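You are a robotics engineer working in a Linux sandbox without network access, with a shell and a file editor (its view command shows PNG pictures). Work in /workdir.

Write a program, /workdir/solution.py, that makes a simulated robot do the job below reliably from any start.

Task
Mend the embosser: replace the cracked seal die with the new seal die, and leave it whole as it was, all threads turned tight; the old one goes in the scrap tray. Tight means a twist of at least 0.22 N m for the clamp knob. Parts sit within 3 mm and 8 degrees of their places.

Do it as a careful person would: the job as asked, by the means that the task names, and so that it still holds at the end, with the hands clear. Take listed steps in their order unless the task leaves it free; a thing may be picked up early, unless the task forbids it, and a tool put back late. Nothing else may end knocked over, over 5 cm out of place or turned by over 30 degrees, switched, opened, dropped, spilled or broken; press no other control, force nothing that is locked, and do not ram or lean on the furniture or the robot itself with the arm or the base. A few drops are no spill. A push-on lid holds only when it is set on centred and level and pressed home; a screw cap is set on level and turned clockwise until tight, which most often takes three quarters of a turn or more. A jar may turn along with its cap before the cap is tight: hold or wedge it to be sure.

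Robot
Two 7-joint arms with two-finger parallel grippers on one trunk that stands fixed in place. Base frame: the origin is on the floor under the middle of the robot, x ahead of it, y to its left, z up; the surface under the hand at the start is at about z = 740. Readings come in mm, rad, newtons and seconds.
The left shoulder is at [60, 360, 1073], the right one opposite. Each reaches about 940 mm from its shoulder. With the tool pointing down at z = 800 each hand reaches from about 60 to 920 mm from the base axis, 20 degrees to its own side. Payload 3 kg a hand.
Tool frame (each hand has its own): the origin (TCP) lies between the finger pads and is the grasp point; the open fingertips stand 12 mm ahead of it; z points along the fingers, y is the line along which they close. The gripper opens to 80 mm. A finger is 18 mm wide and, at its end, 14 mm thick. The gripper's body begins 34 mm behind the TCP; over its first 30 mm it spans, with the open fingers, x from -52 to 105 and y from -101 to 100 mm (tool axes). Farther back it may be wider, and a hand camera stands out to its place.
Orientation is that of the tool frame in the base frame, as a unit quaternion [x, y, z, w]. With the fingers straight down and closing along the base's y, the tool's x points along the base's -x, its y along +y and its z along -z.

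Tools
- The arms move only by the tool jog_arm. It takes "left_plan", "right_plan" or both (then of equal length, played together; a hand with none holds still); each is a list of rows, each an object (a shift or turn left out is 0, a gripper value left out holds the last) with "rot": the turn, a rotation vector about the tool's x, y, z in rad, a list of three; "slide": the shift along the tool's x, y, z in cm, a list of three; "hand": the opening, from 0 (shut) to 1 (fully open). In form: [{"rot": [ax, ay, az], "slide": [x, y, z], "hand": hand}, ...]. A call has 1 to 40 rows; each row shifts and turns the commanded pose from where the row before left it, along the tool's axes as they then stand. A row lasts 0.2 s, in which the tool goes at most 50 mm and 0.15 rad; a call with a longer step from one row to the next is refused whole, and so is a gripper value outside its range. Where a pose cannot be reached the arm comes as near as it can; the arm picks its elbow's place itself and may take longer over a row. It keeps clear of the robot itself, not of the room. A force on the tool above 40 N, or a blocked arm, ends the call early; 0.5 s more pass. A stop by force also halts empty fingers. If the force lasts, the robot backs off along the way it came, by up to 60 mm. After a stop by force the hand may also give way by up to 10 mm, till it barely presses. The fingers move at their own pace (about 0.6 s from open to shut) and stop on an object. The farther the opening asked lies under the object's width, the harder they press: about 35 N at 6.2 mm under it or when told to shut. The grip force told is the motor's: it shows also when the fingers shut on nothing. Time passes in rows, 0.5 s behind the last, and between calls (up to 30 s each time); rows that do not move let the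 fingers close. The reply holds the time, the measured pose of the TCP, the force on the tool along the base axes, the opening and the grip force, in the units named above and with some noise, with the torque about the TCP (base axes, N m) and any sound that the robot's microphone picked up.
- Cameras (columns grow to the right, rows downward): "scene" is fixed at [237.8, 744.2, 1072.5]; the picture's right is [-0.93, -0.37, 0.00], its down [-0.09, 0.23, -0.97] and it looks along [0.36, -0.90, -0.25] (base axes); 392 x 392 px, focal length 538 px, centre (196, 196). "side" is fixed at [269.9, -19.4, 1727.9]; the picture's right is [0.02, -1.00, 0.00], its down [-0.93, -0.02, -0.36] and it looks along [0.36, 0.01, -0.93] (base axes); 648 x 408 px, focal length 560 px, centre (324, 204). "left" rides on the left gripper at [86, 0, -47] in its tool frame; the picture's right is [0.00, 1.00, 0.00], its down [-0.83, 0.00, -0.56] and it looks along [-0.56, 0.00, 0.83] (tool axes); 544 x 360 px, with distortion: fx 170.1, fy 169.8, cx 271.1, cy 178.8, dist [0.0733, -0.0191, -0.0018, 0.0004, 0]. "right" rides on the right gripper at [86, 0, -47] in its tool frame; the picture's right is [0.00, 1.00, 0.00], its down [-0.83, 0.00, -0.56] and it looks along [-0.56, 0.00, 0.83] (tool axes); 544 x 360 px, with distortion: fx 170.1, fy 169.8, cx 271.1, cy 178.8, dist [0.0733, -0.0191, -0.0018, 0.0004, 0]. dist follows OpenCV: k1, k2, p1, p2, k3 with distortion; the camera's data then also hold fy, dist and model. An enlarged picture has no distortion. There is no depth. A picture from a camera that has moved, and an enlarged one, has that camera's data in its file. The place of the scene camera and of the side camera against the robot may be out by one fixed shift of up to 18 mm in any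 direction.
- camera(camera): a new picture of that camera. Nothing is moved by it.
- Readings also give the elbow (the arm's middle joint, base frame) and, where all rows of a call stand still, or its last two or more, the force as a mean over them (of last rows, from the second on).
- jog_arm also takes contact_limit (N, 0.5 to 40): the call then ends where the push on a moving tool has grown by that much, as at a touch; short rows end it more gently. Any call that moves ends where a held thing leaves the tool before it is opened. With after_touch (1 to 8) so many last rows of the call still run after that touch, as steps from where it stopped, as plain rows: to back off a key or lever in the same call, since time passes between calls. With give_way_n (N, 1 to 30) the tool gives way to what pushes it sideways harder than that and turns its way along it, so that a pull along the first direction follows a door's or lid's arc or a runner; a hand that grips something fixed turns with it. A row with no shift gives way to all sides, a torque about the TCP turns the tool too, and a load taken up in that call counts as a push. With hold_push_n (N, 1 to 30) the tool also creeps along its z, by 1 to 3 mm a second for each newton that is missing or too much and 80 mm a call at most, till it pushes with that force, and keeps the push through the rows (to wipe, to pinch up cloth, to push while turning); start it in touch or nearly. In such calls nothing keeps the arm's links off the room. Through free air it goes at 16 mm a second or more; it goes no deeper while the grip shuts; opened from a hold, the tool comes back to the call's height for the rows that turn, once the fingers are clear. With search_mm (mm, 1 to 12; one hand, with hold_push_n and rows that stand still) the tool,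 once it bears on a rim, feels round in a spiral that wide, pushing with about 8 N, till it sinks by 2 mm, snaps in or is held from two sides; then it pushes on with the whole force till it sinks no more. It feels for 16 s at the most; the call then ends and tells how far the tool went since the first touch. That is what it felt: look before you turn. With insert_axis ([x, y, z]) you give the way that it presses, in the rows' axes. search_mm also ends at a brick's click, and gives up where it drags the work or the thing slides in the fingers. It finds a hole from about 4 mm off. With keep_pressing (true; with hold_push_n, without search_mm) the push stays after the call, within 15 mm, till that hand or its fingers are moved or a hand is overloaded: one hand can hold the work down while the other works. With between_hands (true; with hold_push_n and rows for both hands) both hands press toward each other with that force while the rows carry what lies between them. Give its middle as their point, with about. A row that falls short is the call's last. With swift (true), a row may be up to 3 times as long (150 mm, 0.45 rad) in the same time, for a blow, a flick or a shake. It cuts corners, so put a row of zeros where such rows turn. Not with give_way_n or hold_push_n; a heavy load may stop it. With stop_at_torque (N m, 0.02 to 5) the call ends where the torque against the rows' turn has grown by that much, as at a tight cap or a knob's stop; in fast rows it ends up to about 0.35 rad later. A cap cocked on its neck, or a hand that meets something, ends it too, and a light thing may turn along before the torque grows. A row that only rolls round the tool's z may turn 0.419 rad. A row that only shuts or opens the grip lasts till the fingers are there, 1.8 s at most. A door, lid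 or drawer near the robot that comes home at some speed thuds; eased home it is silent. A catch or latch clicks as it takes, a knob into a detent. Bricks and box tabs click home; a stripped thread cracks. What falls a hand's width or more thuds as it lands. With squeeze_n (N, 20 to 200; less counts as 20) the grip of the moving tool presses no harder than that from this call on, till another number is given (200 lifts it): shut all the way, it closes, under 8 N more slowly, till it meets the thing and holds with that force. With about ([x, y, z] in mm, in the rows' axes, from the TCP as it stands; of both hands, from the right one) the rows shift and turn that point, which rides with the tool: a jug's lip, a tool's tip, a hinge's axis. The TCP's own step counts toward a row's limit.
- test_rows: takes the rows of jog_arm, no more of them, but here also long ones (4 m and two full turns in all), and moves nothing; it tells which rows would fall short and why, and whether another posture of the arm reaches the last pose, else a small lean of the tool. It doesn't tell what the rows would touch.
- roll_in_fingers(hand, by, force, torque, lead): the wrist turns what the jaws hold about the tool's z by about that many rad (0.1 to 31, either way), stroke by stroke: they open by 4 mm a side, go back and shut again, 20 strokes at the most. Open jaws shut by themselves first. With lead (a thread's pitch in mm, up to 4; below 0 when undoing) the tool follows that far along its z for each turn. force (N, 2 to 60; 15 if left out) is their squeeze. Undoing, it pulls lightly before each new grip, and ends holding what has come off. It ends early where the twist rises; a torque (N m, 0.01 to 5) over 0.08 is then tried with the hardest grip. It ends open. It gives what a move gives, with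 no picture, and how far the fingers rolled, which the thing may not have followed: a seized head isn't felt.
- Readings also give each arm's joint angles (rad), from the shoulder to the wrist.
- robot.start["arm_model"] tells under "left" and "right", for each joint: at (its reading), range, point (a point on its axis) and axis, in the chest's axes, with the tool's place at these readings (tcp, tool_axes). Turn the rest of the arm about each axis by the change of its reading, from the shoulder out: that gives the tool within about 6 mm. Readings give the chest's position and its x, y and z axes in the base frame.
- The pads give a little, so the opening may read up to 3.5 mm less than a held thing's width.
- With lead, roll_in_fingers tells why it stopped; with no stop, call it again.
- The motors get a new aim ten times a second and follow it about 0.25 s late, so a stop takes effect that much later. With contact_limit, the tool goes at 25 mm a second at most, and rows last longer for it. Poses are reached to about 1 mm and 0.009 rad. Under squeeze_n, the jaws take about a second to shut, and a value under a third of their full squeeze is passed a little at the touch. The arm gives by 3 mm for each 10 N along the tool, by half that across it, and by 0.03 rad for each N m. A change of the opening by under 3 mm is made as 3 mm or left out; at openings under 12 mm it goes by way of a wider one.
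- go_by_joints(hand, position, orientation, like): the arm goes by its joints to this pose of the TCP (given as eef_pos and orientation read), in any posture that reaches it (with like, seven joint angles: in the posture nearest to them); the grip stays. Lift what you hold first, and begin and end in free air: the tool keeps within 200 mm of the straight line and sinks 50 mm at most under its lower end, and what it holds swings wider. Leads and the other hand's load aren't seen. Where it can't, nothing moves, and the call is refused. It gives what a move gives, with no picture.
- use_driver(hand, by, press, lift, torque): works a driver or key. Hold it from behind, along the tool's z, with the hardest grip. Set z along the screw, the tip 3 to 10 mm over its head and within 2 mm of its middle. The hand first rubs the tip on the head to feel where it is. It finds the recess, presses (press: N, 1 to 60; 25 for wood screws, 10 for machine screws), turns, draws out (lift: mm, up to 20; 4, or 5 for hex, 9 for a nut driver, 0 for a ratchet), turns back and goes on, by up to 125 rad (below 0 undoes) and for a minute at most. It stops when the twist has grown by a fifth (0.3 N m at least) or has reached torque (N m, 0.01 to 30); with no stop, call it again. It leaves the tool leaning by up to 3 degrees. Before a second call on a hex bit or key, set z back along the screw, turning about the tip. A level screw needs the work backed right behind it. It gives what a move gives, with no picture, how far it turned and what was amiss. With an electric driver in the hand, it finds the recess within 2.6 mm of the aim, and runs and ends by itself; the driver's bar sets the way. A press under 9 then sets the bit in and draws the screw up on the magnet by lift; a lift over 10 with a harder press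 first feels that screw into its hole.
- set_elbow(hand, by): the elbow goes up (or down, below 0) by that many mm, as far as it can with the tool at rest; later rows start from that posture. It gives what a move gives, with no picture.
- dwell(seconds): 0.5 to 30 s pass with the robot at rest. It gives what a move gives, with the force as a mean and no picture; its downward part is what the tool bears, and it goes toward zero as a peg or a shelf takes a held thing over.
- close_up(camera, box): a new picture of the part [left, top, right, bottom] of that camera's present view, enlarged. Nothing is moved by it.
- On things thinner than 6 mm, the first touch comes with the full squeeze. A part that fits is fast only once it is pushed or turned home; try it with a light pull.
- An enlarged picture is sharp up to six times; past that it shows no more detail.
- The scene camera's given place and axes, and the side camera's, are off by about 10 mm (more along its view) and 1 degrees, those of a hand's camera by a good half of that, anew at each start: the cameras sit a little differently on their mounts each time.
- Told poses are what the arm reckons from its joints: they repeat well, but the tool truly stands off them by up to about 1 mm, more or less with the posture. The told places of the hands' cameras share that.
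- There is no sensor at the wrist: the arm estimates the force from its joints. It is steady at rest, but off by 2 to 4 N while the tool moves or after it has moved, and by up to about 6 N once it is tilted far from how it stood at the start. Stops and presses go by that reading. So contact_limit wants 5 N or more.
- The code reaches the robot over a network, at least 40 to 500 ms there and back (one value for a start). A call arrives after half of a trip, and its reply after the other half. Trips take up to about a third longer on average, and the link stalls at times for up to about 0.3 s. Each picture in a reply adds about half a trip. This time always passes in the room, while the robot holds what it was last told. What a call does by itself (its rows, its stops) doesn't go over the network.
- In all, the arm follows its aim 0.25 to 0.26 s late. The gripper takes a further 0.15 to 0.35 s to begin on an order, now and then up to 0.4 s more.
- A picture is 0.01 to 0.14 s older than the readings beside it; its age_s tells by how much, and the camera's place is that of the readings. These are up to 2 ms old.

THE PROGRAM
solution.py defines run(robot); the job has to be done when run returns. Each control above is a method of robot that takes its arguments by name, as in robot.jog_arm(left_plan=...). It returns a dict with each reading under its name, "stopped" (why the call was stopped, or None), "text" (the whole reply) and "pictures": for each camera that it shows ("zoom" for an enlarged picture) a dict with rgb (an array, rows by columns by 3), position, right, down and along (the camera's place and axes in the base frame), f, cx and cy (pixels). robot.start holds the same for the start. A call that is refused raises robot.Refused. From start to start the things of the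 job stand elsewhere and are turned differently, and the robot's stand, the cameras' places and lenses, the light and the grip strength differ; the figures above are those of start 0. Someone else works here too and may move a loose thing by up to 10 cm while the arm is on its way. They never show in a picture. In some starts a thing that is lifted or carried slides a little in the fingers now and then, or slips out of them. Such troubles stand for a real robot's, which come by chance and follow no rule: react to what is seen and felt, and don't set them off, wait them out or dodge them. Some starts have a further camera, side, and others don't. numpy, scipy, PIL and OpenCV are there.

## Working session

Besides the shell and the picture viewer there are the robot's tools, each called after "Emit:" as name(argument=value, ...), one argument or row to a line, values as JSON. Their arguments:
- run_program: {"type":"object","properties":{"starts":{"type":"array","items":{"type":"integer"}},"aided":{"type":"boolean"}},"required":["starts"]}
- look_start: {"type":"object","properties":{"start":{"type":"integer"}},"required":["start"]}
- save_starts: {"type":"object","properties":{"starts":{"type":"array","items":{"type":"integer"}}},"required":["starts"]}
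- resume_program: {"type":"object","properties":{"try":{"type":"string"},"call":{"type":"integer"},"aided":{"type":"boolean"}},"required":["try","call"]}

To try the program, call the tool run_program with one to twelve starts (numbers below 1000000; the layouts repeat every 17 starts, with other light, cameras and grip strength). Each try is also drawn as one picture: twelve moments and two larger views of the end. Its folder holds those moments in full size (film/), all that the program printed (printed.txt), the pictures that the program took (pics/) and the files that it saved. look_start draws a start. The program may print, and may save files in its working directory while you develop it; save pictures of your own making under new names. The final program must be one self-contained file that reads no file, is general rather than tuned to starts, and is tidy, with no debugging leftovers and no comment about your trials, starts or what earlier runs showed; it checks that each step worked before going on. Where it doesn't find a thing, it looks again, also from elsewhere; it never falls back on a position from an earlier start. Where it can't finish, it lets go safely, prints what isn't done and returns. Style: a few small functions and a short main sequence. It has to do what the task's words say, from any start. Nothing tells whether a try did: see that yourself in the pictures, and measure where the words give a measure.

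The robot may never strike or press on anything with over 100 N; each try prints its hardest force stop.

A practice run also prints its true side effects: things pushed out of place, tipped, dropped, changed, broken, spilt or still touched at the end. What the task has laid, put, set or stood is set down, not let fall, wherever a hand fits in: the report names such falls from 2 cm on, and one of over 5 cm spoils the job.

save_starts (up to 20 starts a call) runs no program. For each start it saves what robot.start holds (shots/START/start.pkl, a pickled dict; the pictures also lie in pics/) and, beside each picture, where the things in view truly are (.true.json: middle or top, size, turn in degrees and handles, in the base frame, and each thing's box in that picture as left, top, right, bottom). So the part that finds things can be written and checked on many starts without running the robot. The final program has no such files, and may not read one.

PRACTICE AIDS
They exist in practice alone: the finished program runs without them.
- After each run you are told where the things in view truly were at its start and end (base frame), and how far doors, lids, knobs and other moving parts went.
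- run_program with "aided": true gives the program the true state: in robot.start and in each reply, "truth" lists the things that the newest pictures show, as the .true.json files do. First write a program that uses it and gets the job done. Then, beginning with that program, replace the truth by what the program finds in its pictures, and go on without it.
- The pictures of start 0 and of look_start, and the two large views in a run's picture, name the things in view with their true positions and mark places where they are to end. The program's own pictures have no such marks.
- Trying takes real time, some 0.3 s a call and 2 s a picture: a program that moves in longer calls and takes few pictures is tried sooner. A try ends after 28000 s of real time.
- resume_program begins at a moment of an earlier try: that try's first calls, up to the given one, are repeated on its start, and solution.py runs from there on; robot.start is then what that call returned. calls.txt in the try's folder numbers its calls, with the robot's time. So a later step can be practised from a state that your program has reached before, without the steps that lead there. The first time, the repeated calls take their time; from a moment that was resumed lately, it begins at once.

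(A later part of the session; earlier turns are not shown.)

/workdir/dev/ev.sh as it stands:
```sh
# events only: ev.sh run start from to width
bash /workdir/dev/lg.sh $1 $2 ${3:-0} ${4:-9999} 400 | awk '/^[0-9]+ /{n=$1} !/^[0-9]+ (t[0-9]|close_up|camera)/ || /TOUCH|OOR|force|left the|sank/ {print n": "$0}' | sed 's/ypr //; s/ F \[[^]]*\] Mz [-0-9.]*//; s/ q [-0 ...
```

```bash
cd /workdir && cat dev/b_vision.py; cat dev/build.sh; cat dev/y_145.py; cat dev/t_150.py
```

```text
# ---------------------------------------------------------------- seeing

# For each colour: the mix of tones that drops across its edge.
EDGE_WEIGHTS = np.array([[0, 0, 0], [1, 0, 0], [0, 1, 0], [0, 1, 0],
                         [0, 0, -0.6], [1.2, -1.2, 0], [-1, 0, 0], [0, 0, 0.6]])
# How well a drawn colour (row) agrees with a seen one (column).
ALIKE = np.float32([[1, 0, 0, 0, 0.3, 0], [0, 1, 0, 0.5, 0, 0], [0, 0, 1, 0.3, 0, 0], [0, 0.3, 0, 1, 0.5, 0],
                    [0, 0, 0, 0, 1, 0.8], [0, 0, 0, 0, 0.7, 1], [0, 0, 0, 0, 0.5, 1], [0, 0, 1, 0.3, 0, 0]])


class View:
    """A hand camera's picture as tones (red, yellow, light), its geometry, and the screen of other solids in it."""

    def __init__(self, picture, mount, screen=()):
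        rgb, f, self.screen = picture["rgb"], picture["f"], list(screen)
        self.f, self.centre, self.mount = f, np.array([picture["cx"], picture["cy"]]) - 0.5, mount
        self.told = rigid(picture["position"], Rotation.from_matrix(
            np.array([picture["right"], picture["down"], picture["along"]]).T))
        if "dist" in picture:
            lens = np.array([[f, 0, picture["cx"]], [0, picture["fy"], picture["cy"]], [0, 0, 1]])
            plain = np.array([[f, 0, picture["cx"]], [0, f, picture["cy"]], [0, 0, 1]])
            maps = cv2.initUndistortRectifyMap(lens, np.array(picture["dist"], float), None, plain,
                                               rgb.shape[1::-1], cv2.CV_32FC1)
            rgb = cv2.remap(rgb, *maps, cv2.INTER_LINEAR, borderMode=cv2.BORDER_REPLICATE)
        r, g, b = np.moveaxis(cv2.GaussianBlur(rgb.astype(np.float32), (0, 0), 1.0) + 8, 2, 0)
        self.tones = np.log([r / g, g / b, r + g + b])
        self.size = np.array(rgb.shape[1::-1])

    def camera(self):
        return self.told @ screw(self.mount)

    def depth(self, points):
        return apply(inv(self.camera()), points)[..., 2]

    def pixels(self, points):
        seen = apply(inv(self.camera()), points)
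        return seen[..., :2] / np.maximum(seen[..., 2:], 5) * self.f + self.centre

    def ground(self, pixel, z):
        """The point at height z that is seen at this pixel."""
        camera = self.camera()
        ray = camera[:3, :3] @ np.r_[(pixel - self.centre) / self.f, 1]
        return camera[:3, 3] + ray * (z - camera[2, 3]) / min(ray[2], -1e-3)

    def sample(self, pixels):
        return np.array([map_coordinates(tone, pixels.T[::-1], order=1, mode="nearest").T for tone in self.tones])

    def colours(self):
        """Each pixel's colour, judged against the green table; for wide pictures."""
        green = self.tones[1] - self.tones[0]
        table = (green > 0.15) & (green < 0.55) & (self.tones[0] < 0.03)
        red, yellow, light = self.tones - np.median(self.tones[:, table], axis=1)[:, None, None]
        gleam = (light > 0.3) & (yellow > -0.08) & (red > 0.06)
        rules = {BRASS: (yellow > 0.22) & (yellow > red + 0.05) | gleam,
                 BRONZE: (yellow > 0.15) & (red > 0.25),
                 RED: red > np.where(light > -0.1, 0.25, 0.42),
                 BLACK: light < np.where(red - yellow > 0.04, -0.6, -1.3),
                 GREY: red - yellow > 0.16}
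        return np.select(list(rules.values()), list(rules), TABLE)


def paint(view, shape, corner=(0, 0), size=None):
    """Draw the solids from the lowest up: an image of their indices, with -1 for the background."""
    canvas = np.full((view.size if size is None else size)[::-1], -1, np.int16)
    for index in np.argsort([corners[:, 2].max() for corners, _ in shape], kind="stable"):
        hull = cv2.convexHull(np.round((view.pixels(shape[index][0]) - corner) * 16).astype(np.int32))
        cv2.fillConvexPoly(canvas, hull, int(index), shift=4)
    return canvas


def match(view, agreement, shape, window):
    """Slide the drawn shape, with a band of background round it, over the window: best agreement and pixel shift."""
    pixels = view.pixels(corners_of(shape))
    band = int(np.clip(np.ptp(pixels, axis=0).min() / 6, 3, 10))
    corner = np.floor(pixels.min(0)).astype(int) - band - 1
    size = np.ceil(pixels.max(0)).astype(int) + band + 2 - corner
    if size.max() > 500:
        return 0.0, np.zeros(2)
    drawn = np.array([colour for _, colour in shape] + [TABLE])[paint(view, shape, corner, size)]
    body = drawn != TABLE
    rim = cv2.dilate(body.astype(np.uint8), cv2.getStructuringElement(cv2.MORPH_ELLIPSE, (2 * band + 1,) * 2)) > body
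    weight = 0.6 * body / max(body.sum(), 1) + 0.4 * rim / max(rim.sum(), 1)
    shift = np.float32([[1, 0, window - corner[0]], [0, 1, window - corner[1]]])
    score = sum(cv2.matchTemplate(cv2.warpAffine(agreement[colour], shift, tuple(size + 2 * window)),
                                  np.float32(weight * (drawn == colour)), cv2.TM_CCORR) for colour in np.unique(drawn))
    _, best, _, where = cv2.minMaxLoc(score)
    return best, np.array(where) - window


def recognise(view, shape, rests, allowed, others):
    """Try the shape in each resting pose on each new blob of its first colour: (agreement, pose), the best first."""
    colours, (anchor, colour), found = view.colours(), shape[0], []
    known = np.array([solid[1] for solid in view.screen + others] + [TABLE])[paint(view, view.screen + others)]
    agreement = ALIKE[:, colours]
    agreement[:, (known != TABLE) & (ALIKE[known, colours] > 0.6)] *= 0.4
    agreement[TABLE, known != TABLE] = 1 - agreement[colour, known != TABLE] ** 4
    _, _, stats, centres = cv2.connectedComponentsWithStats(np.uint8(agreement[colour] > 0.75))
    for (stat, pixel), rest in product([blob for blob in zip(stats[1:], centres[1:]) if blob[0][4] > 15], rests):
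        centre = apply(rest, middle(anchor))
        place = view.ground(pixel, centre[2])
        pose = frame(*(place - centre)) @ rest
        full = np.prod(np.ptp(anchor[:, :2], axis=0) * view.f / view.depth(place))
        if 0.15 * full < stat[4] < 5 * full and allowed(pose):
            for window in (int(stat[2:4].max() / 3) + 3, 3):
                score, shift = match(view, agreement, placed(shape, pose), window)
                place = view.ground(view.pixels(place) + shift, place[2])
                pose = frame(*(place - centre)) @ rest
            found.append((score, pose))
    return sorted((guess for guess in found if allowed(guess[1])), key=lambda guess: -guess[0])


def outline(view, shape):
    """Points where the shape's solids meet another colour in the view, with outward normals and colours."""
    solids = shape + view.screen
    canvas, found = paint(view, solids), []
    colours = np.array([colour for _, colour in solids] + [TABLE])
    tops = np.array([corners[:, 2].max() for corners, _ in solids] + [-np.inf])
    for index, (corners, colour) in enumerate(shape):
        hull = corners[cv2.convexHull(np.float32(view.pixels(corners)), returnPoints=False)[:, 0]]
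        sides = view.pixels(np.roll(hull, -1, 0)) - view.pixels(hull)
        points, side = along(hull, norm(sides, axis=1), 5)
        normals = sides[side, ::-1] * [1, -1]
        normals /= norm(normals, axis=1, keepdims=True)
        pixels = view.pixels(points)
        inner, outer = (canvas[tuple(np.clip(np.round(pixels + d * normals), 0, view.size - 1).astype(int).T[::-1])]
                        for d in (-3, 3))
        keep = ((pixels > 6) & (pixels < view.size - 7)).all(1) & (inner == index)
        keep &= (colours[outer] != colour) & (tops[outer] <= tops[index])
        kinds = np.where((colour == FACE) & (colours[outer] != BRASS), BRASS, colour)
        found.append((points[keep], normals[keep], kinds[keep]))
    return [np.concatenate(column) for column in zip(*found)]


def edges(view, shape, reach):
    """For each outline point the strongest edge of its colour within reach: points, normals, pixels, seen."""
    points, normals, colours = outline(view, shape)
    span = np.ceil(reach * view.f / view.depth(corners_of(shape).mean(0)).clip(40)) + 2
    across = np.arange(-span, span + 0.1, 0.5)
    lines = view.pixels(points)[:, None] + across[:, None] * normals[:, None]
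    profile = np.einsum("cnk,nc->nk", view.sample(lines), EDGE_WEIGHTS[colours])
    drop = (profile[:, :-4] - profile[:, 4:]) * (1 - 0.5 * (across[2:-2] / span) ** 2)
    best = drop.argmax(1)
    return points, normals, lines[np.arange(len(points)), best + 2], drop.max(1) > 0.06


def fit(views, shape, pose, spread, reaches=(6, 5, 4, 3, 2, 1.5, 1.2), mount=None):
    """Pull the shape's outline onto the edges: the share of the outline that is then seen, and the pose.

    spread tells how freely the shape may shift and turn along the base's axes. With mount, the views'
    camera mount is corrected as well.
    """
    spread = np.r_[spread, [] if mount is None else [5, 5, 8, 0.01, 0.01, 0.01]]
    pivot = frame(*apply(pose, middle(corners_of(shape))))

    def moved(x):
        if mount is not None:
            mount[:] = (x * spread)[6:]
        return pivot @ screw((x * spread)[:6]) @ inv(pivot) @ pose

    def misses(x):
        now = moved(x)
        return np.concatenate([((view.pixels(apply(now, points)) - pixels) * normals).sum(1)[seen]
                               * view.depth(now[:3, 3]).clip(60) / view.f
                               for view, points, normals, pixels, seen in marks])

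    x = np.zeros(len(spread))
    for reach in reaches:
        now, marks = moved(x), []
        for view in views:
            points, *rest = edges(view, placed(shape, now), reach)
            marks.append((view, apply(inv(now), points), *rest))
        miss = misses(x)
        slopes = np.array([misses(x + 1e-3 * step) - miss for step in np.eye(len(x))]).T * 1e3
        step = np.zeros_like(x)
        for _ in range(6):
            weighted = slopes.T / (1 + ((miss + slopes @ step) * 4 / reach) ** 2)
            step = -np.linalg.solve(weighted @ slopes + np.eye(len(x)), weighted @ miss + x)
        x = x + step
    return np.sum(abs(misses(x)) < 0.8) / max(sum(len(mark[1]) for mark in marks), 40), moved(x)


def best_fit(views, shape, guesses, *options):
    return max((fit(views, shape, guess, *options) for guess in guesses), key=lambda found: found[0])


def marked(views, name, pose):
    """How clearly a part's mark shows where this pose would have it: over 0 if it does, 0 if it is out of view."""
    face, radii, contrast = MARKS[name]
    rings = apply(pose @ face, np.array([prism(disc(radius), 0) for radius in radii]))
    sights = [(view, apply(inv(pose @ face), view.camera()[:3, 3])) for view in views]
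    lights = [view.sample(view.pixels(rings))[2] for view, eye in sights if eye[2] > 0.35 * norm(eye)]
    return max((np.median(np.median(light, axis=0) - light.min(0)) - contrast for light in lights), default=0)
cd /workdir; cat dev/a_geom.py dev/b_vision.py dev/c_move.py dev/d_task.py > dev/clean.py
if [ "$1" = clean ]; then cp dev/clean.py solution.py; else cat dev/clean.py dev/z_dev.py $1 > solution.py; fi
python3 -m py_compile solution.py; date

# ---- practice only: takes up try 043_start145 at its last step
def _test(robot):
    cell=Cell(robot); cell.hand='right'
    robot.start=dict(robot.start); robot.start.update(robot._r.camera(camera='right'))
    robot.start['pictures']=dict(robot.start['pictures'],**robot._r.camera(camera='left')['pictures'])
    cell.mounts['right'][:]=[-1.013,1.907,-8.242,4.544e-3,-3.684e-3,5.075e-3]
    cell.base=cell.bases['right']=frame(729.82,-100.65,740)
    cell.fitted={'new die','head'}
    cell.loose={'tray':frame(725,180,740),'old die':frame(727,180,744)}
    cell.lose('knob',frame(500,80,740) if robot.start['time_s']>600 else frame(660,-20,740))
    cell.grip(46); cell.rise(280)
    for x,y,yaw in LOOKOUTS[:2]+LOOKOUTS[3:]:
        cell.move(frame(x,-y,TABLE_Z+290,-yaw,0.15)@DOWN); cell.look()
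    for n in ('base','tray'):
        cell.bare |= (abs(MAP - middle(cell.points(n))) < np.ptp(cell.points(n), axis=0) / 2 + 25)[..., :2].all(2)
    try:
        bring(cell,'knob','embosser'); print('done')
    except (Mishap,Failure) as t: print('Stopped',t)
    withdraw(cell)
from pj import *
def calib(R,ns,guess):
    cal=[pic(R,n) for n in ns]; M=np.zeros(6)
    for s in cal: s['mount']=M
    c=blank()
    seen,base=fit([view_of(s) for s in cal],c.assembly(),guess,[8,8,0.01,1e-4,1e-4,0.1],(30,27,24,20,16,14,12,10,8,6,4,2,1.5,1.5),M)
    print('cal',round(seen,2),np.round(base[:3,3],1),np.round(M,4)); return M,base
def zooms(R): return sorted(int(f.split('/')[-1].split('_')[0]) for f in glob.glob(f'/workdir/runs/{R}/pics/*zoom.png'))
def bare(c,R,M,upto):
    for f in sorted(glob.glob(f'/workdir/runs/{R}/pics/*_right.png')+glob.glob(f'/workdir/runs/{R}/pics/*_left.png')):
        n=int(f.split('/')[-1].split('_')[0])
        if 0<n<=upto:
            s=pic(R,n); s['mount']=M if 'right' in f else np.zeros(6); view=view_of(s)
            table = cv2.erode(np.uint8(view.colours() == TABLE), np.ones((3, 3)), borderValue=0)
            table[int(0.8 * len(table)):] = 0
            c.bare |= cv2.remap(table, np.float32(view.pixels(MAP)), None, cv2.INTER_NEAREST) > 0
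    for n in c.known():
        c.bare |= (abs(MAP - middle(c.points(n))) < np.ptp(c.points(n), axis=0) / 2 + 25)[..., :2].all(2)
if __name__=='__main__':
    R='048_start150'; M,base=calib(R,zooms(R)[:4],frame(630,0,740))
    c=blank(); c.hand='right'; c.base=base; c.fitted={'new die','head'}; c.loose={'knob':frame(655,64,740),'tray':frame(625,280,740)}; c.fallen={'knob'}
    bare(c,R,M,158)
    def P(n,R=R,M=M,op=46):
        s=pic(R,n,op); s['mount']=M; return s
    g=spot(c,view_of(P(158)),'knob',(660,60),400); it=iter((161,163,165))
    def look(points,screen):
        v=view_of(P(next(it))); v.screen+=list(screen); return v
    c.look=look; c.tool=lambda:P(158)['tool']; c.wound=lambda:0; C.visit=lambda *a:None
    print(examine(c,'knob',g)); p=c.loose['knob']; print(np.round(p,2),middle(c.points('knob')),c.points('knob')[:,2].min())
    pickle.dump((M,base,p,c.bare),open('/tmp/M150.pkl','wb'))
    pts=c.obstacles(without='knob'); floor=c.points('knob')[:,2].min(); rows=[]
    for cost,grip,grasp in grasps('knob')+pinches('knob',p):
        T=p@grasp; boxes=gripper(grip.width+10)
        if T[2,2]>-0.55 or bottom(T,boxes)<floor+1: continue
        q=pts[pts[:,2]>bottom(T,boxes)+2]
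        rows.append((cost,round(grip.width),round(np.degrees(heading(T))),round(180-np.degrees(lean(T))),round(T[2,3]),[round(gap(T,b[None],q)) for b in boxes],round(gap(T,gripper(grip.width-6)[:4],q)),[round(strain(h,T),1) for h in SIDE]))
    for r in sorted(rows,key=lambda r:-min(r[5])-0.01*sum(x>2 for x in r[5]))[:16]: print(str(r).replace('np.float64',''))
    R='048_start149'; M,base=calib(R,zooms(R)[:4],frame(680,-50,740)); ims=[]
    for n in (205,242):
        s=P(n,R,M,35); v=view_of(s); e=s['tool']@inv(frame(0,0,16)@frame(z=2)@DOWN)
        for z in (0,-3.5,3.5,-7,-10.5):
            sc,f=fit([v],SHAPES['knob'],raised(e,z),[2,2,2,.015,.015,.1]); print(n,z,round(sc,2),np.round((f-e)[:3,3],1),round(np.degrees(lean(f)),1))
```

```bash
cd /workdir && ls runs | tail -20; cat dev/lg.sh; cat dev/z_dev.py; cat dev/y_149.py; cat dev/y_drop.py; cat dev/pj.py; ls dev; ls /tmp/M150.pkl
```

```text
043_start145
043_start146
043_start147
044_start145
045_start145
046_start145
047_start145
048_start148
048_start149
048_start150
048_start151
048_start152
048_start153
048_start154
048_start155
048_start156
048_start157
048_start158
048_start159
049_start149
# usage: lg.sh run start from to  (call numbers)
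f=$(ls -d /workdir/runs/$(printf %03d $1)_start$2)/log.txt
awk -v a=${3:-0} -v b=${4:-9999} '/^[0-9]+ /{n=$1} n>=a&&n<=b' $f | grep -v '^  File\|^    [a-z~]\|^     *[~^]' | sed -e "s/'contact_limit'/cl/; s/ jog_//; s/ (right hand)//; s/ (left hand)//; s/n row .*: the force on the tool changed by as much as was asked/TOUCH/; s/hand out of reach, approached as far as the arm can/OOR/; s/, / /g; s/  */ /g" | cut -c1-${5:-220}


# ================= development wrapper (not part of the final program)
import warnings as _w; _w.simplefilter("ignore")
import pickle as _pk, traceback as _tb, time as _tm, json as _js
_TN={'base':'embosser head','head':'embosser head','knob':'clamp knob','old die':'cracked seal die','new die':'seal die','tray':'scrap tray'}
class _Proxy:
    def __init__(s,r):
        s._r=r; s.start=r.start; s.Refused=r.Refused; s.n=0; s.truth={}; s.shots=[]; s.last=dict(r.start); s.note(r.start); s.f=open('log.txt','w'); s.base0=None
    def note(s,r):
        for t in r.get('truth',[]) or []:
            if 'centre' in t: s.truth[t['name']]=dict(t,n=s.n)
    def log(s,*a): print(*a,file=s.f,flush=True)
    def __getattr__(s,name):
        def f(**kw):
            s.n+=1; r=getattr(s._r,name)(**kw); s.note(r); s.last.update(r)
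            h=kw.get('hand') or kw.get('camera') or ('left' if 'left_plan' in kw else 'right')
            if name in('camera','close_up'):
                p=dict(list(r['pictures'].values())[0]); p['rgb']=cv2.imencode('.png',p['rgb'],[cv2.IMWRITE_PNG_COMPRESSION,3])[1]
                st=[x.name for x in _tb.extract_stack()]
                p.update(n=s.n,hand=h,truth=dict(s.truth),tool=_C.tool(),opening=_C.opening(),mount=_C.mounts[h].copy(),stack=st[-7:-1],held=_C.held and (_C.held.name,_C.held.inside,_C.held.grip.width),fitted=set(_C.fitted),fallen=set(_C.fallen),loose=dict(_C.loose),base=_C.base); s.shots.append(p)
                s.log(s.n,name,h,'<',st[-4],st[-5])
            else:
                o={k:v for k,v in kw.items() if not k.endswith('_plan') and k!='hand'}
                pl=kw.get(h+'_plan'); ex=[l[:140] for l in r['text'].split('\n') if not l.startswith(('left_','right_','chest','time_s','stops so')) and 'joints allow' not in l and l!=r['stopped'] and not l.startswith('stopped')]
                R=Rotation.from_quat(r[h+'_orientation']).as_matrix()
                s.log(s.n,name[:4],'t%.0f'%r['time_s'],h[0],len(pl) if pl else '',o or '',r[h+'_eef_pos'],'yaw %.0f'%np.degrees(np.arctan2(-R[0,1],R[1,1])),'F',r[h+'_contact_force'],'Mz',r[h+'_moment'][2],'op',r[h+'_opening'],r[h+'_grip_force'],'q',*['%.1f'%r[h+'_joint angles'][i] for i in (0,1,2,6)],(r['stopped'] or '').split(';')[0][-75:],ex or '')
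            return r
        return f
def _true(name):
    t=_P.truth.get(_TN[name])
    if name=='base': t=_P.base0
    if t is None: return None
    a=np.radians(t['yaw']+90); p=frame(*t['centre'],a)
    return p@frame(-2.5 if 'die' in name else 0,0,{'base':-66,'head':-26,'knob':-12,'tray':-14}.get(name,-8),np.pi/8 if name=='knob' else 0)
def _err(name,pose):
    t=_true(name)
    e=Rotation.from_matrix(pose[:3,:3]).as_euler('ZYX',degrees=True)
    s='%s at %s ypr %s'%(name,np.round(pose[:3,3],1),np.round(e,1))
    if t is None: return s
    per={'knob':8,'tray':2}.get(name,1); T=_P.truth[_TN[name]] if name!='base' else {}
    if (T.get('tilt') or 0)>8 or lean(pose)>0.15:
        return s+' MID %s lean %.0f TRUE %s yaw %s tilt %s (n%s)'%(np.round(middle(apply(pose,RIMS[name])),1),np.degrees(lean(pose)),T.get('centre'),T.get('yaw'),T.get('tilt'),T.get('n'))
    return s+' ERR %s %.1f'%(np.round(pose[:3,3]-t[:3,3],1),np.degrees(wrap(per*(heading(pose)-heading(t)))/per))
def _wrap(fn,after):
    f=globals()[fn]
    def g(*a,**k):
        t=_tm.process_time(); r=f(*a,**k); after(r,_tm.process_time()-t,*a,**k); return r
    globals()[fn]=g
_seen=[]
_last=[None]
_wrap('fit',lambda r,t,*a,**k:_seen.append(round(float(r[0]),2)))
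_wrap('best_fit',lambda r,t,*a,**k:_last.__setitem__(0,r[1]))
_wrap('recognise',lambda r,t,*a,**k:_seen.append(round(float(r[0][0]),2) if r else 0))
def _pop():
    s=list(_seen); _seen.clear(); return s if len(s)<10 else sorted(s)[::-1][:8]+['of %d'%len(s)]
_wrap('spot',lambda r,t,c,v,n,*a,**k:_P.log('   spot',n,len(r),_pop(),_err(n,c.pose(n)) if r else '','%.1fs'%t))
_wrap('measure',lambda r,t,c,n,*a,**k:_P.log('   measure',bool(r),_pop(),_err(n,c.pose(n)),'%.1fs'%t))
_wrap('examine',lambda r,t,c,n,*a,**k:_P.log('   examine',bool(r),_pop(),_err(n,c.pose(n)),'%.1fs'%t))
_wrap('marked',lambda r,t,*a,**k:_P.log('   marked %.3f'%r))
_wrap('in_tray',lambda r,t,*a,**k:_P.log('   in_tray',r))
_wrap('calibrate',lambda r,t,c:_P.log('   calibrate',c.hand,_pop(),_err('base',c.base),np.round(c.mounts[c.hand][:3],1),np.round(np.degrees(c.mounts[c.hand][3:]),2),'%.1fs'%t))
_wrap('route',lambda r,t,c,n,w,h:_P.log('   route',n,w,'->',r[0],r[1],'grip w%.0f'%r[2].width,'grasp yaw %.0f lean %.0f'%(np.degrees(heading(r[3])),180-np.degrees(lean(r[3]))),'goal',np.round(r[4][:3,3]),'yaw %.0f lean %.0f'%(np.degrees(heading(r[4])),np.degrees(lean(r[4]))),'%.1fs'%t))
_il=inspect_load
def inspect_load(c):
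    e=c.tool()@c.held.inside; _il(c); _P.log('   load',_pop(),'EXPECT',_err(c.held.name,e),'\n        FIT',_err(c.held.name,_last[0]))
_wrap('seated',lambda r,t,c,n:_P.log('   seated',r,_pop(),_err(n,_last[0]),'off',np.round(apart(c.pose(n),_last[0]),2)))
_Cell=Cell
def Cell(robot):
    global _C
    _C=_Cell(robot); return _C
_run=run; _print=print
def print(*a,**k):
    _print(*a,**k)
    if 'file' not in k: _P.log('>>>',*a)
def run(robot):
    global _P
    _P=_Proxy(robot); _P.base0=_P.truth.get('embosser head')
    try: globals().get('_test',_run)(_P)
    except Exception: _P.log(_tb.format_exc()); _print(_tb.format_exc()[-600:])
    finally: _pk.dump(dict(shots=_P.shots,bare=_C.bare,base0=_P.base0),open('shots.pkl','wb'))

# ---- practice only: repeats the lowering of the knob with readings
def _test(robot):
    cell=Cell(robot); cell.hand='right'; goal=raised(cell.tool(),-13)
    _P.log('goal',goal[:3,3])
    for _ in range(4):
        h=cell.feel(raised(cell.tool(), goal[2, 3] - 3 - cell.tool()[2, 3]), 5)
        robot.camera(camera='right'); _P.log('above',h-3,_P.truth.get('clamp knob'))
        if h<5.5: break
        cell.jog([{}] * 5, hold_push_n=5, search_mm=3)

# ---- practice only: lets parts fall, to exercise the recovery
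_PLAN=[('knob','table'),('head','table'),('old die','tray'),('new die','embosser'),('head','embosser'),('knob','embosser')]
_N=3; _TILT=0.35
_put=put; _rng=[None]; _DROPS=set()
def put(cell,name,where):
    if _rng[0] is None:
        _rng[0]=np.random.default_rng(int(cell.robot.start['pictures']['left']['rgb'].sum())%100000+1)
        _DROPS.update(_PLAN[i] for i in _rng[0].choice(6,_N,replace=False))
    r=_rng[0]
    if (name,where) in _DROPS:
        _DROPS.discard((name,where))
        place,_,grip,grasp,goal=route(cell,name,where,[cell.hand])
        a,b=cell.tool(),goal@grasp
        t=r.choice([0,1,r.uniform(0,0.3),r.uniform(0.7,1),r.uniform(0,1)])
        p=cell.way(a,b,2); p=p[int(t*(len(p)-1))]
        load=apply(cell.held.inside,RIMS[name]); boxes=np.r_[gripper(cell.opening()+14),[[load.min(0),load.max(0)]]]
        p=raised(p,10)
        while gap(p,boxes,cell.obstacles())<8: p=raised(p,5)
        p=raised(p,r.uniform(0,25))
        cell.travel(p)
        q=raised(p,5)@frame(tilt=r.uniform(-_TILT,_TILT*0.4),roll=r.uniform(-0.3,0.3)*_TILT)
        if strain(cell.hand,q)<np.inf and gap(q,boxes,cell.obstacles())>5 and bottom(q,boxes)>TABLE_Z+5: cell.move(q)
        held,cell.held=cell.held,None; pose=cell.tool()@held.inside
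        cell.grip(grip.width+14)
        cell.loose[name]=raised(pose,-max(0,hovering(apply(pose,RIMS[name]),cell.solids()))); cell.fallen.add(name)
        _P.log('!!!!! TEST DROP',name,where,'t %.2f'%t,np.round(pose[:3,3]),'lean %.0f'%np.degrees(lean(pose)))
        cell.move(raised(p,25))
        raise Mishap(f'test drop of the {name} on the way to the {where}')
    return _put(cell,name,where)
# replay helpers for the pictures of an unaided (clean) try
import sys; sys.path.insert(0,'/workdir/dev')
from t_spot import *
import json, warnings; warnings.simplefilter('ignore')
from PIL import Image
CAM=rigid([86,0,-47],Rotation.from_matrix(np.array([[0,1,0],[-0.8289,0,-0.5593],[-0.5593,0,0.8289]]).T))
def pic(run,n,opening=80):
    f=[f for f in glob.glob(f'/workdir/runs/{run}/pics/{n:03d}_*.json') if 'true' not in f][0]
    s=json.load(open(f)); s['rgb']=np.array(Image.open(f[:-4]+'png').convert('RGB'))
    s.update(mount=np.zeros(6),opening=opening,run=run,n=n,hand='right'); s['tool']=View(s,s['mount']).told@inv(CAM)
    return s
def blank():
    class R: start={}
    return Cell(R())
a_geom.py
b_vision.py
build.sh
c_move.py
clean.py
col.py
d_task.py
dims.py
dims2.py
e1.py
e2.py
e3.py
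e4.py
e5.py
e6.py
e7.py
e8.py
ends.py
ev.sh
feat.py
final_034.py
final_041.py
final_042.py
final_048.py
ld.py
lg.sh
lib0.py
mont.py
pj.py
sub.py
t_145.py
t_150.py
t_bore.py
t_cal.py
t_cal0.py
t_exam.py
t_fall.py
t_fall2.py
t_glare.py
t_hand.py
t_load.py
t_load2.py
t_ov.py
t_pink.py
t_plan.py
t_plan2.py
t_spot.py
t_survey.py
t_tone.py
v1
y_145.py
y_149.py
y_drop.py
y_stud.py
z_dev.py
/tmp/M150.pkl
```

```bash
cd /workdir && grep -h -o "search_mm.*" runs/*/log.txt | sed 's/[0-9.-]\+/N/g' | cut -c1-260 | sort | uniq -c | sort -rn | head -20
```

```text
    105 search_mm': N} [N, N, N] yaw N F [N, N, N] Mz N op N N q N N N N d in row N (right hand): it sank and bears again, or is held from two sides ['the right tool went since the first touch: [N, N, N]']
     28 search_mm': N} [N, N, N] yaw N F [N, N, N] Mz N op N N q N N N N ed in row N (left hand): it sank and bears again, or is held from two sides ['the left tool went since the first touch: [N, N, N]']
     19 search_mm': N} [N, N, N] yaw N F [N, N, N] Mz N op N N q N N N N  ['the right tool went since the first touch: [N, N, N]']
     12 search_mm': N} [N, N, N] yaw N F [N, N, N] Mz N op N N q N N N N  ['the left tool went since the first touch: [N, N, N]']
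      3 search_mm': N} [N, N, N] yaw N F [N, N, N] Mz N op N N q N N N N  
```

```bash
cd /workdir && grep -H "'hold_push_n': 5, 'search_mm'" runs/*/log.txt | sed -e "s/runs\///; s/\/log.txt//; s/{'hold_push_n': 5, 'search_mm': 3}//; s/ q [-0-9. ]*/ /; s/it sank and bears again, or is held from two sides/SANK/; s/the [a-z]* tool went since the first touch//; s/e*d in row . ([a-z]* hand)//" | cut -c1-200 | tail -50; cat runs/049_start149/log.txt | cut -c1-330
```

```text
020_start5:175 jog_ t470 r 5  [720.4, -50.4, 859.3] yaw 23 F [2.0, 1.2, -0.5] Mz -0.02 op 34.6 32.2 : SANK [': [0.0, 0.0, 0.0]']
020_start5:177 jog_ t475 r 5  [720.4, -50.4, 859.3] yaw 23 F [2.3, 1.6, -0.9] Mz 0.03 op 34.6 31.7 : SANK [': [0.0, 0.0, 0.0]']
020_start5:179 jog_ t481 r 5  [720.4, -50.4, 859.3] yaw 23 F [2.4, 1.8, -1.0] Mz 0.03 op 34.6 32.0 : SANK [': [0.0, 0.0, 0.0]']
020_start5:181 jog_ t486 r 5  [720.4, -50.4, 859.3] yaw 23 F [2.1, 2.2, -0.9] Mz 0.05 op 34.6 31.7 : SANK [': [0.0, 0.0, 0.0]']
020_start5:187 jog_ t501 r 5  [720.5, -50.2, 859.3] yaw 23 F [2.7, -0.1, 1.8] Mz -0.01 op 34.6 32.0 : SANK [': [-0.1, 0.0, 0.0]']
020_start5:189 jog_ t507 r 5  [720.5, -50.2, 859.3] yaw 23 F [3.0, 1.0, 1.3] Mz -0.04 op 34.6 31.8 : SANK [': [0.0, 0.0, 0.0]']
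020_start5:191 jog_ t512 r 5  [720.5, -50.2, 859.3] yaw 23 F [2.9, 1.4, 1.7] Mz -0.04 op 34.6 32.6 : SANK [': [0.0, 0.0, 0.0]']
020_start5:193 jog_ t517 r 5  [720.5, -50.2, 859.3] yaw 23 F [2.7, 1.4, 2.0] Mz -0.07 op 34.6 32.1 : SANK [': [0.0, 0.0, 0.0]']
020_start5:195 jog_ t523 r 5  [720.5, -50.2, 859.3] yaw 23 F [2.8, 1.3, 1.5] Mz -0.04 op 34.6 31.3 : SANK [': [0.0, 0.0, 0.0]']
020_start5:201 jog_ t533 r 5  [720.6, -50.2, 859.3] yaw 23 F [1.7, 0.3, -1.0] Mz -0.07 op 34.6 31.9 : SANK [': [0.0, 0.0, 0.0]']
020_start5:203 jog_ t538 r 5  [720.6, -50.2, 859.3] yaw 23 F [1.8, 0.6, -0.2] Mz -0.03 op 34.6 32.1 : SANK [': [0.0, 0.0, 0.0]']
020_start5:205 jog_ t543 r 5  [720.6, -50.2, 859.3] yaw 23 F [1.6, 1.0, -0.5] Mz -0.01 op 34.6 32.5 : SANK [': [0.0, 0.0, 0.0]']
020_start5:207 jog_ t548 r 5  [720.6, -50.2, 859.3] yaw 23 F [0.5, 0.0, 0.0] Mz -0.01 op 34.6 31.7 : SANK [': [0.0, 0.0, 0.0]']
020_start5:209 jog_ t553 r 5  [720.6, -50.2, 859.3] yaw 23 F [1.6, 0.6, -0.2] Mz -0.07 op 34.6 31.3 : SANK [': [0.0, 0.0, 0.0]']
020_start5:215 jog_ t565 r 5  [720.6, -50.4, 859.4] yaw 23 F [2.3, 1.4, -1.1] Mz 0.04 op 34.6 31.9 : SANK [': [0.0, 0.0, 0.0]']
020_start5:217 jog_ t571 r 5  [720.6, -50.4, 859.4] yaw 23 F [2.5, 1.7, -0.6] Mz 0.09 op 34.6 32.0 : SANK [': [0.0, 0.0, 0.0]']
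020_start5:219 jog_ t577 r 5  [720.6, -50.4, 859.4] yaw 23 F [2.4, 1.6, -0.8] Mz 0.02 op 34.6 32.1 : SANK [': [0.0, 0.0, 0.0]']
020_start5:221 jog_ t582 r 5  [720.6, -50.4, 859.4] yaw 23 F [2.2, 1.8, -0.9] Mz -0.01 op 34.6 31.9 : SANK [': [0.0, 0.0, 0.0]']
020_start5:223 jog_ t588 r 5  [720.6, -50.4, 859.4] yaw 23 F [2.4, 1.9, -0.8] Mz 0.0 op 34.6 31.8 : SANK [': [0.0, 0.0, 0.0]']
025_start3:512 jog_ t1058 r 5  [719.0, 0.4, 856.3] yaw -23 F [-0.3, 1.3, 5.8] Mz -0.38 op 34.7 33.1 [': [0.0, 0.0, -0.1]']
025_start5:481 jog_ t1015 r 5  [721.1, -50.3, 856.2] yaw -180 F [0.7, 3.8, -0.3] Mz -0.14 op 34.6 31.4 : SANK [': [-0.4, 0.2, -5.8]']
032_start16:158 jog_ t470 r 5  [671.0, 49.8, 859.7] yaw -158 F [0.4, 0.2, 1.5] Mz 0.09 op 34.6 44.6 : SANK [': [1.6, 0.1, -6.5]']
032_start31:248 jog_ t660 r 5  [669.5, 0.4, 861.4] yaw -45 F [0.6, 0.3, -0.5] Mz 0.34 op 34.7 29.9 : SANK [': [0.0, 0.0, 0.0]']
032_start31:250 jog_ t664 r 5  [669.5, 0.4, 861.4] yaw -45 F [1.0, 0.9, -0.7] Mz 0.17 op 34.7 29.9 : SANK [': [0.0, 0.0, 0.0]']
032_start31:252 jog_ t669 r 5  [669.5, 0.4, 861.4] yaw -45 F [0.2, 0.1, 0.0] Mz 0.21 op 34.7 30.1 : SANK [': [0.0, 0.0, 0.0]']
032_start31:254 jog_ t674 r 5  [669.5, 0.4, 861.4] yaw -45 F [0.2, 0.3, -0.6] Mz 0.06 op 34.7 30.4 : SANK [': [0.0, 0.0, 0.0]']
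032_start31:324 jog_ t812 l 5  [669.3, -0.7, 855.1] yaw 45 F [-1.0, -1.6, -0.6] Mz 0.15 op 35.1 30.3 : SANK [': [0.6, 1.3, -6.5]']
032_start32:139 jog_ t401 r 5  [669.0, -51.1, 856.7] yaw 44 F [2.6, -0.7, 3.0] Mz -0.01 op 34.7 27.8 : SANK [': [0.0, -0.4, 0.0]']
032_start36:182 jog_ t497 l 5  [770.8, -0.8, 867.5] yaw -44 F [-1.2, -0.7, -1.0] Mz -0.02 op 34.6 28.4 : SANK [': [-2.7, 2.5, -6.2]']
032_start36:184 jog_ t516 l 5  [770.4, -1.1, 867.5] yaw -44 F [1.3, 1.0, 3.5] Mz -0.08 op 34.6 27.8 [': [-0.4, -0.3, 0.0]']
032_start36:186 jog_ t535 l 5  [771.3, -0.8, 867.3] yaw -43 F [-5.1, -1.0, 4.5] Mz -0.32 op 34.6 28.2 [': [0.9, 0.6, 0.1]']
032_start36:188 jog_ t541 l 5  [770.2, -0.8, 867.7] yaw -43 F [2.8, -1.0, -1.2] Mz -0.12 op 34.6 28.1 : SANK [': [-1.1, -0.2, 0.1]']
032_start37:136 jog_ t379 l 5  [718.8, -1.7, 856.1] yaw 45 F [-1.0, -0.3, 0.7] Mz 0.14 op 34.8 37.7 : SANK [': [-1.1, -1.2, -6.4]']
035_start44:159 jog_ t455 r 5  [770.1, -150.2, 855.9] yaw -180 F [-0.6, 0.3, -1.2] Mz 0.08 op 34.9 26.5 : SANK [': [-0.9, -0.7, -6.0]']
035_start64:142 jog_ t434 r 5  [718.6, -50.8, 856.1] yaw 22 F [0.0, 0.1, 3.4] Mz 0.07 op 34.6 34.7 : SANK [': [-0.8, -0.5, -5.8]']
038_start40:189 jog_ t501 r 5  [767.9, -48.3, 856.2] yaw -25 F [-1.1, 1.6, 2.1] Mz 0.06 op 34.7 30.8 : SANK [': [-4.3, 0.9, -6.4]']
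038_start40:191 jog_ t505 r 5  [767.9, -48.3, 856.2] yaw -25 F [-1.4, 1.6, 2.8] Mz 0.05 op 34.7 31.2 : SANK [': [0.0, 0.0, 0.0]']
038_start40:193 jog_ t523 r 5  [767.8, -48.4, 856.0] yaw -25 F [6.0, 6.8, 8.7] Mz -0.12 op 34.7 31.0 [': [-0.1, 0.0, -0.2]']
038_start40:195 jog_ t527 r 5  [767.8, -48.4, 856.0] yaw -25 F [-0.9, 2.7, 2.7] Mz -0.1 op 34.7 31.2 : SANK [': [0.0, 0.0, 0.0]']
038_start40:204 jog_ t542 r 5  [773.4, -49.7, 857.3] yaw 179 F [0.9, 1.3, 2.3] Mz 0.05 op 34.7 31.2 : SANK [': [2.1, -1.2, -6.3]']
038_start45:207 jog_ t613 r 5  [770.1, -100.3, 856.6] yaw -46 F [0.5, 1.0, 0.7] Mz 0.07 op 35.1 42.5 : SANK [': [-0.8, -0.2, -5.7]']
038_start49:181 jog_ t482 r 5  [671.1, -51.3, 855.9] yaw 136 F [0.4, -0.5, 1.9] Mz 0.06 op 35.0 33.0 : SANK [': [0.0, 0.0, 0.0]']
038_start51:142 jog_ t458 r 5  [668.7, -50.7, 864.9] yaw 22 F [0.4, 0.4, 0.3] Mz 0.18 op 34.6 36.2 : SANK [': [-0.5, 0.1, -5.9]']
038_start55:131 jog_ t404 r 5  [670.4, -150.1, 856.7] yaw 1 F [2.3, -1.1, 3.6] Mz 0.18 op 34.7 32.0 : SANK [': [-0.9, -0.4, -5.7]']
040_start70:204 jog_ t558 l 5  [769.4, -0.8, 857.3] yaw 46 F [-1.7, 1.3, 3.0] Mz -0.01 op 34.7 43.7 : SANK [': [-0.8, -0.7, -5.9]']
040_start72:362 jog_ t800 r 5  [669.1, -149.6, 856.4] yaw -23 F [-0.8, -0.3, 1.0] Mz 0.06 op 34.6 27.1 : SANK [': [0.6, -1.2, -6.4]']
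049_start149:3 jog_ t472 r 5  [719.5, -50.0, 859.5] yaw -44 F [1.2, 0.5, 0.9] Mz 0.1 op 34.8 38.7 : SANK [': [0.0, 0.0, -0.1]']
049_start149:6 jog_ t476 r 5  [719.5, -50.0, 859.5] yaw -43 F [1.0, 0.4, 1.3] Mz 0.07 op 34.8 38.7 : SANK [': [0.0, 0.0, 0.0]']
049_start149:9 jog_ t482 r 5  [719.5, -49.9, 859.5] yaw -44 F [0.1, 0.4, 1.3] Mz 0.12 op 34.8 39.2 : SANK [': [0.0, 0.0, 0.0]']
049_start149:12 jog_ t487 r 5  [719.5, -49.9, 859.5] yaw -44 F [-0.5, -0.3, 0.9] Mz 0.16 op 34.8 39.2 : SANK [': [0.0, 0.0, 0.0]']
goal [718.4 -50.7 855.1]
1 jog_ t461 r 6 {'contact_limit': 5} [719.5, -50.0, 859.6] yaw -44 F [1.1, 0.4, 1.6] Mz 0.17 op 34.8 39.0 q 0.6 0.8 -0.2 1.1 n row 5 (right hand): the force on the tool changed by as much as was asked 
2 camera right < <module> _run_code
above 4.5 {'name': 'clamp knob', 'centre': [720.0, -50.0, 849.0], 'size': [38.0, 38.0, 24.0], 'yaw': -66.0, 'tilt': 0, 'foot_top_z': [837.0, 861.0], 'n': 2}
3 jog_ t472 r 5 {'hold_push_n': 5, 'search_mm': 3} [719.5, -50.0, 859.5] yaw -44 F [1.2, 0.5, 0.9] Mz 0.1 op 34.8 38.7 q 0.6 0.8 -0.2 1.1 d in row 5 (right hand): it sank and bears again, or is held from two sides ['the right tool went since the first touch: [0.0, 0.0, -0.1]']
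4 jog_ t473 r 3 {'contact_limit': 5} [719.5, -49.9, 859.5] yaw -44 F [0.6, 0.3, 1.1] Mz 0.09 op 34.8 38.5 q 0.6 0.8 -0.2 1.1 n row 3 (right hand): the force on the tool changed by as much as was asked 
5 camera right < <module> _run_code
above 4.399999999999977 {'name': 'clamp knob', 'centre': [720.0, -50.0, 849.0], 'size': [38.0, 38.0, 24.0], 'yaw': -66.0, 'tilt': 0, 'foot_top_z': [837.0, 861.0], 'n': 5}
6 jog_ t476 r 5 {'hold_push_n': 5, 'search_mm': 3} [719.5, -50.0, 859.5] yaw -43 F [1.0, 0.4, 1.3] Mz 0.07 op 34.8 38.7 q 0.6 0.8 -0.2 1.1 d in row 5 (right hand): it sank and bears again, or is held from two sides ['the right tool went since the first touch: [0.0, 0.0, 0.0]']
7 jog_ t478 r 3 {'contact_limit': 5} [719.5, -50.0, 859.5] yaw -44 F [1.0, 0.3, 1.0] Mz 0.08 op 34.8 38.6 q 0.6 0.8 -0.2 1.1 n row 3 (right hand): the force on the tool changed by as much as was asked 
8 camera right < <module> _run_code
above 4.399999999999977 {'name': 'clamp knob', 'centre': [720.0, -50.0, 849.0], 'size': [38.0, 38.0, 24.0], 'yaw': -66.0, 'tilt': 0, 'foot_top_z': [837.0, 861.0], 'n': 8}
9 jog_ t482 r 5 {'hold_push_n': 5, 'search_mm': 3} [719.5, -49.9, 859.5] yaw -44 F [0.1, 0.4, 1.3] Mz 0.12 op 34.8 39.2 q 0.6 0.8 -0.2 1.1 d in row 5 (right hand): it sank and bears again, or is held from two sides ['the right tool went since the first touch: [0.0, 0.0, 0.0]']
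10 jog_ t483 r 3 {'contact_limit': 5} [719.5, -50.0, 859.5] yaw -44 F [0.9, 0.6, 0.5] Mz 0.12 op 34.8 38.5 q 0.6 0.8 -0.2 1.1 n row 3 (right hand): the force on the tool changed by as much as was asked 
11 camera right < <module> _run_code
above 4.399999999999977 {'name': 'clamp knob', 'centre': [720.0, -50.0, 849.0], 'size': [38.0, 38.0, 24.0], 'yaw': -66.0, 'tilt': 0, 'foot_top_z': [837.0, 861.0], 'n': 11}
12 jog_ t487 r 5 {'hold_push_n': 5, 'search_mm': 3} [719.5, -49.9, 859.5] yaw -44 F [-0.5, -0.3, 0.9] Mz 0.16 op 34.8 39.2 q 0.6 0.8 -0.2 1.1 d in row 5 (right hand): it sank and bears again, or is held from two sides ['the right tool went since the first touch: [0.0, 0.0, 0.0]']
```

```bash
cd /workdir && cat dev/t_spot.py | head -30; cat dev/t_plan2.py; nproc; cd dev && python3 t_150.py 2>&1 | head -30
```

```text
import sys; sys.path.insert(0,'/workdir/dev')
from ld import *
import clean as C, re
_r=C.recognise; last=[0]
def rec(*a):
    r=_r(*a); last[0]=r[0][0] if r else 0; return r
C.recognise=rec
def cell_of(s):
    class R: start={}
    c=Cell(R()); c.hand=s['hand']; c.base=s['base']; c.fitted=set(s['fitted']); c.loose=dict(s['loose']); return c
def view_of(s):
    fingers = [(np.array(list(product(*box.T))), BLACK) for box in gripper(s['opening'])[:4]]
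    return View(s,s['mount'],placed(fingers,s['tool']))
if __name__=='__main__':
  res={}
  for f in sorted(glob.glob('/workdir/runs/03[258]_*/shots.pkl')):
    m=re.search(r'/0(\d+)_start(\d+)',f); S,d=load(m[1]+'_'+m[2])
    for n,s in S.items():
        if 'dist' not in s or s['base'] is None or s['fallen'] or (s['run']=='21_11' and n>60) or n<13: continue
        v=view_of(s)
        for name in s['loose']:
            t=s['truth'].get(TN[name])
            if t is None or t['n']!=n or t.get('tilt',0)>5 or name not in ('knob','old die','head','new die'): continue
            P=true(s,name); px=v.pixels(apply(P,RIMS[name]))
            if (px<5).any() or (px>[539,230]).any() or norm(P[:2,3]-s['loose'][name][:2,3])>30: continue
            c=cell_of(s); g=spot(c,v,name,P[:2,3],200)
            e=norm(g[0][:2,3]-P[:2,3]) if g else -1
            res.setdefault(name,[]).append((round(last[0],2),round(e),s['run'],n))
  for k,v in res.items():
    print(k,len(v),'low',sorted(v)[:8],'\n   far',sorted(v,key=lambda x:-x[1])[:6])
import sys; sys.path.insert(0,'/workdir/dev')
from t_plan import *
rng=np.random.default_rng(int(sys.argv[1]))
for name in sys.argv[2].split(','):
  for r,(rank,att) in enumerate(RESTS[name]):
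    if r==0: continue
    for trial in range(int(sys.argv[3])):
        st=int(rng.integers(17)); c=setup(st); c.fitted={'old die'} if name!='new die' else set()
        if name=='knob': c.fitted={'old die','head'}
        if name=='old die': c.fitted=set()
        while True:
            xy=c.base[:2,3]+rng.uniform(-200,200,2)*[0.8,1]-[60,0]; yaw=rng.uniform(-3.14,3.14)
            p=frame(*xy,0,yaw)@standing(name,att); c.loose[name]=p
            o=c.obstacles(without=name); P=c.points(name)
            if norm(o[:,None,:2]-P[None,::5,:2],axis=2).min()>25 and xy[0]>430: break
        c.bare|=(norm(MAP[...,:2]-xy,axis=2)<170)&(MAP[...,0]<850)
        out=[]; t0=time.time()
        try: ok=do(c,name,{'old die':'tray'}.get(name,'embosser'),out)
        except Mishap as m: out.append('!!'+str(m)); ok=False
        print('OK ' if ok else 'BAD',name,r,st,np.round(xy),'%.0f'%np.degrees(yaw),len(out),' | '.join(out),flush=True)
2
cal 0.81 [ 6.297e+02 -3.000e-01  7.400e+02] [ 2.0293e+00 -1.1099e+00 -9.8431e+00  8.0000e-03  4.2000e-03 -2.8000e-03]
True
[[ 0.0000e+00 -7.6000e-01  6.4000e-01  6.4754e+02]
 [ 1.0000e-02  6.4000e-01  7.6000e-01  5.4340e+01]
 [-1.0000e+00  1.0000e-02  1.0000e-02  7.5690e+02]
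 [ 0.0000e+00  0.0000e+00  0.0000e+00  1.0000e+00]] [657.08569398  64.97420892 757.05448807] 739.715611957858
(0, 35, -130, 22, 760, [15, 0, 31, 7, 21, 16, 7, 18, 3], 0, [(2.3), inf])
(0, 35, -130, 14, 760, [32, 0, 37, 8, 16, 7, 12, 28, 27], 0, [(1.5), inf])
(2, 35, -130, 22, 767, [33, 0, 43, 15, 22, 19, 7, 19, 4], 2, [(2.3), inf])
(2, 35, -130, 14, 767, [32, 0, 41, 15, 16, 10, 12, 31, 30], 1, [(1.5), inf])
(100, 38, 75, 0, 757, [5, 20, 7, 21, 19, 8, 0, 22, 51], 7, [(1.3), (0.0)])
(100, 36, 90, 0, 757, [14, 14, 15, 15, 23, 17, 0, 10, 61], 14, [inf, (0.0)])
(100, 38, -105, 0, 757, [20, 5, 21, 7, 19, 8, 0, 22, 51], 7, [(0.0), inf])
(100, 36, -90, 0, 757, [14, 14, 15, 15, 23, 17, 0, 10, 61], 14, [(0.0), inf])
(0, 35, 50, 14, 760, [0, 32, 8, 37, 16, 7, 0, 28, 27], 0, [(2.2), (4.5)])
(0, 35, 50, 22, 760, [0, 15, 7, 31, 21, 16, 0, 18, 3], 0, [(3.4), inf])
(0, 35, 50, 29, 760, [0, 16, 7, 33, 17, 12, 6, 9, 0], 0, [(4.6), inf])
(0, 35, -130, 7, 760, [32, 0, 35, 8, 9, 0, 7, 31, 53], 0, [(0.7), (2.8)])
(2, 35, 50, 14, 767, [0, 32, 15, 41, 16, 10, 0, 31, 30], 1, [(2.2), (4.6)])
(2, 35, 50, 22, 767, [0, 33, 15, 43, 22, 19, 0, 19, 4], 2, [(3.4), inf])
(2, 35, 50, 29, 766, [0, 33, 14, 45, 17, 12, 10, 9, 0], 3, [(4.6), inf])
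(2, 35, -130, 7, 767, [32, 0, 39, 13, 7, 1, 7, 38, 57], 0, [(0.7), (2.8)])
cal 0.85 [679.7 -50.4 740. ] [-4.8050e+00  1.9680e-01  4.8755e+00 -1.9000e-03 -4.1000e-03 -1.4100e-02]
205 0 0.95 [-0.3  0.8 -1.3] 0.5
205 -3.5 0.95 [-0.1  0.6 -1.4] 0.6
205 3.5 0.95 [-0.5  1.1 -1.1] 0.4
205 -7 0.94 [ 0.   0.5 -1.5] 0.7
205 -10.5 0.94 [ 0.1  0.3 -1.6] 0.9
242 0 1.0 [-0.  -0.6 -2.5] 0.7
242 -3.5 0.99 [-0.2 -0.4 -2.6] 0.8
```

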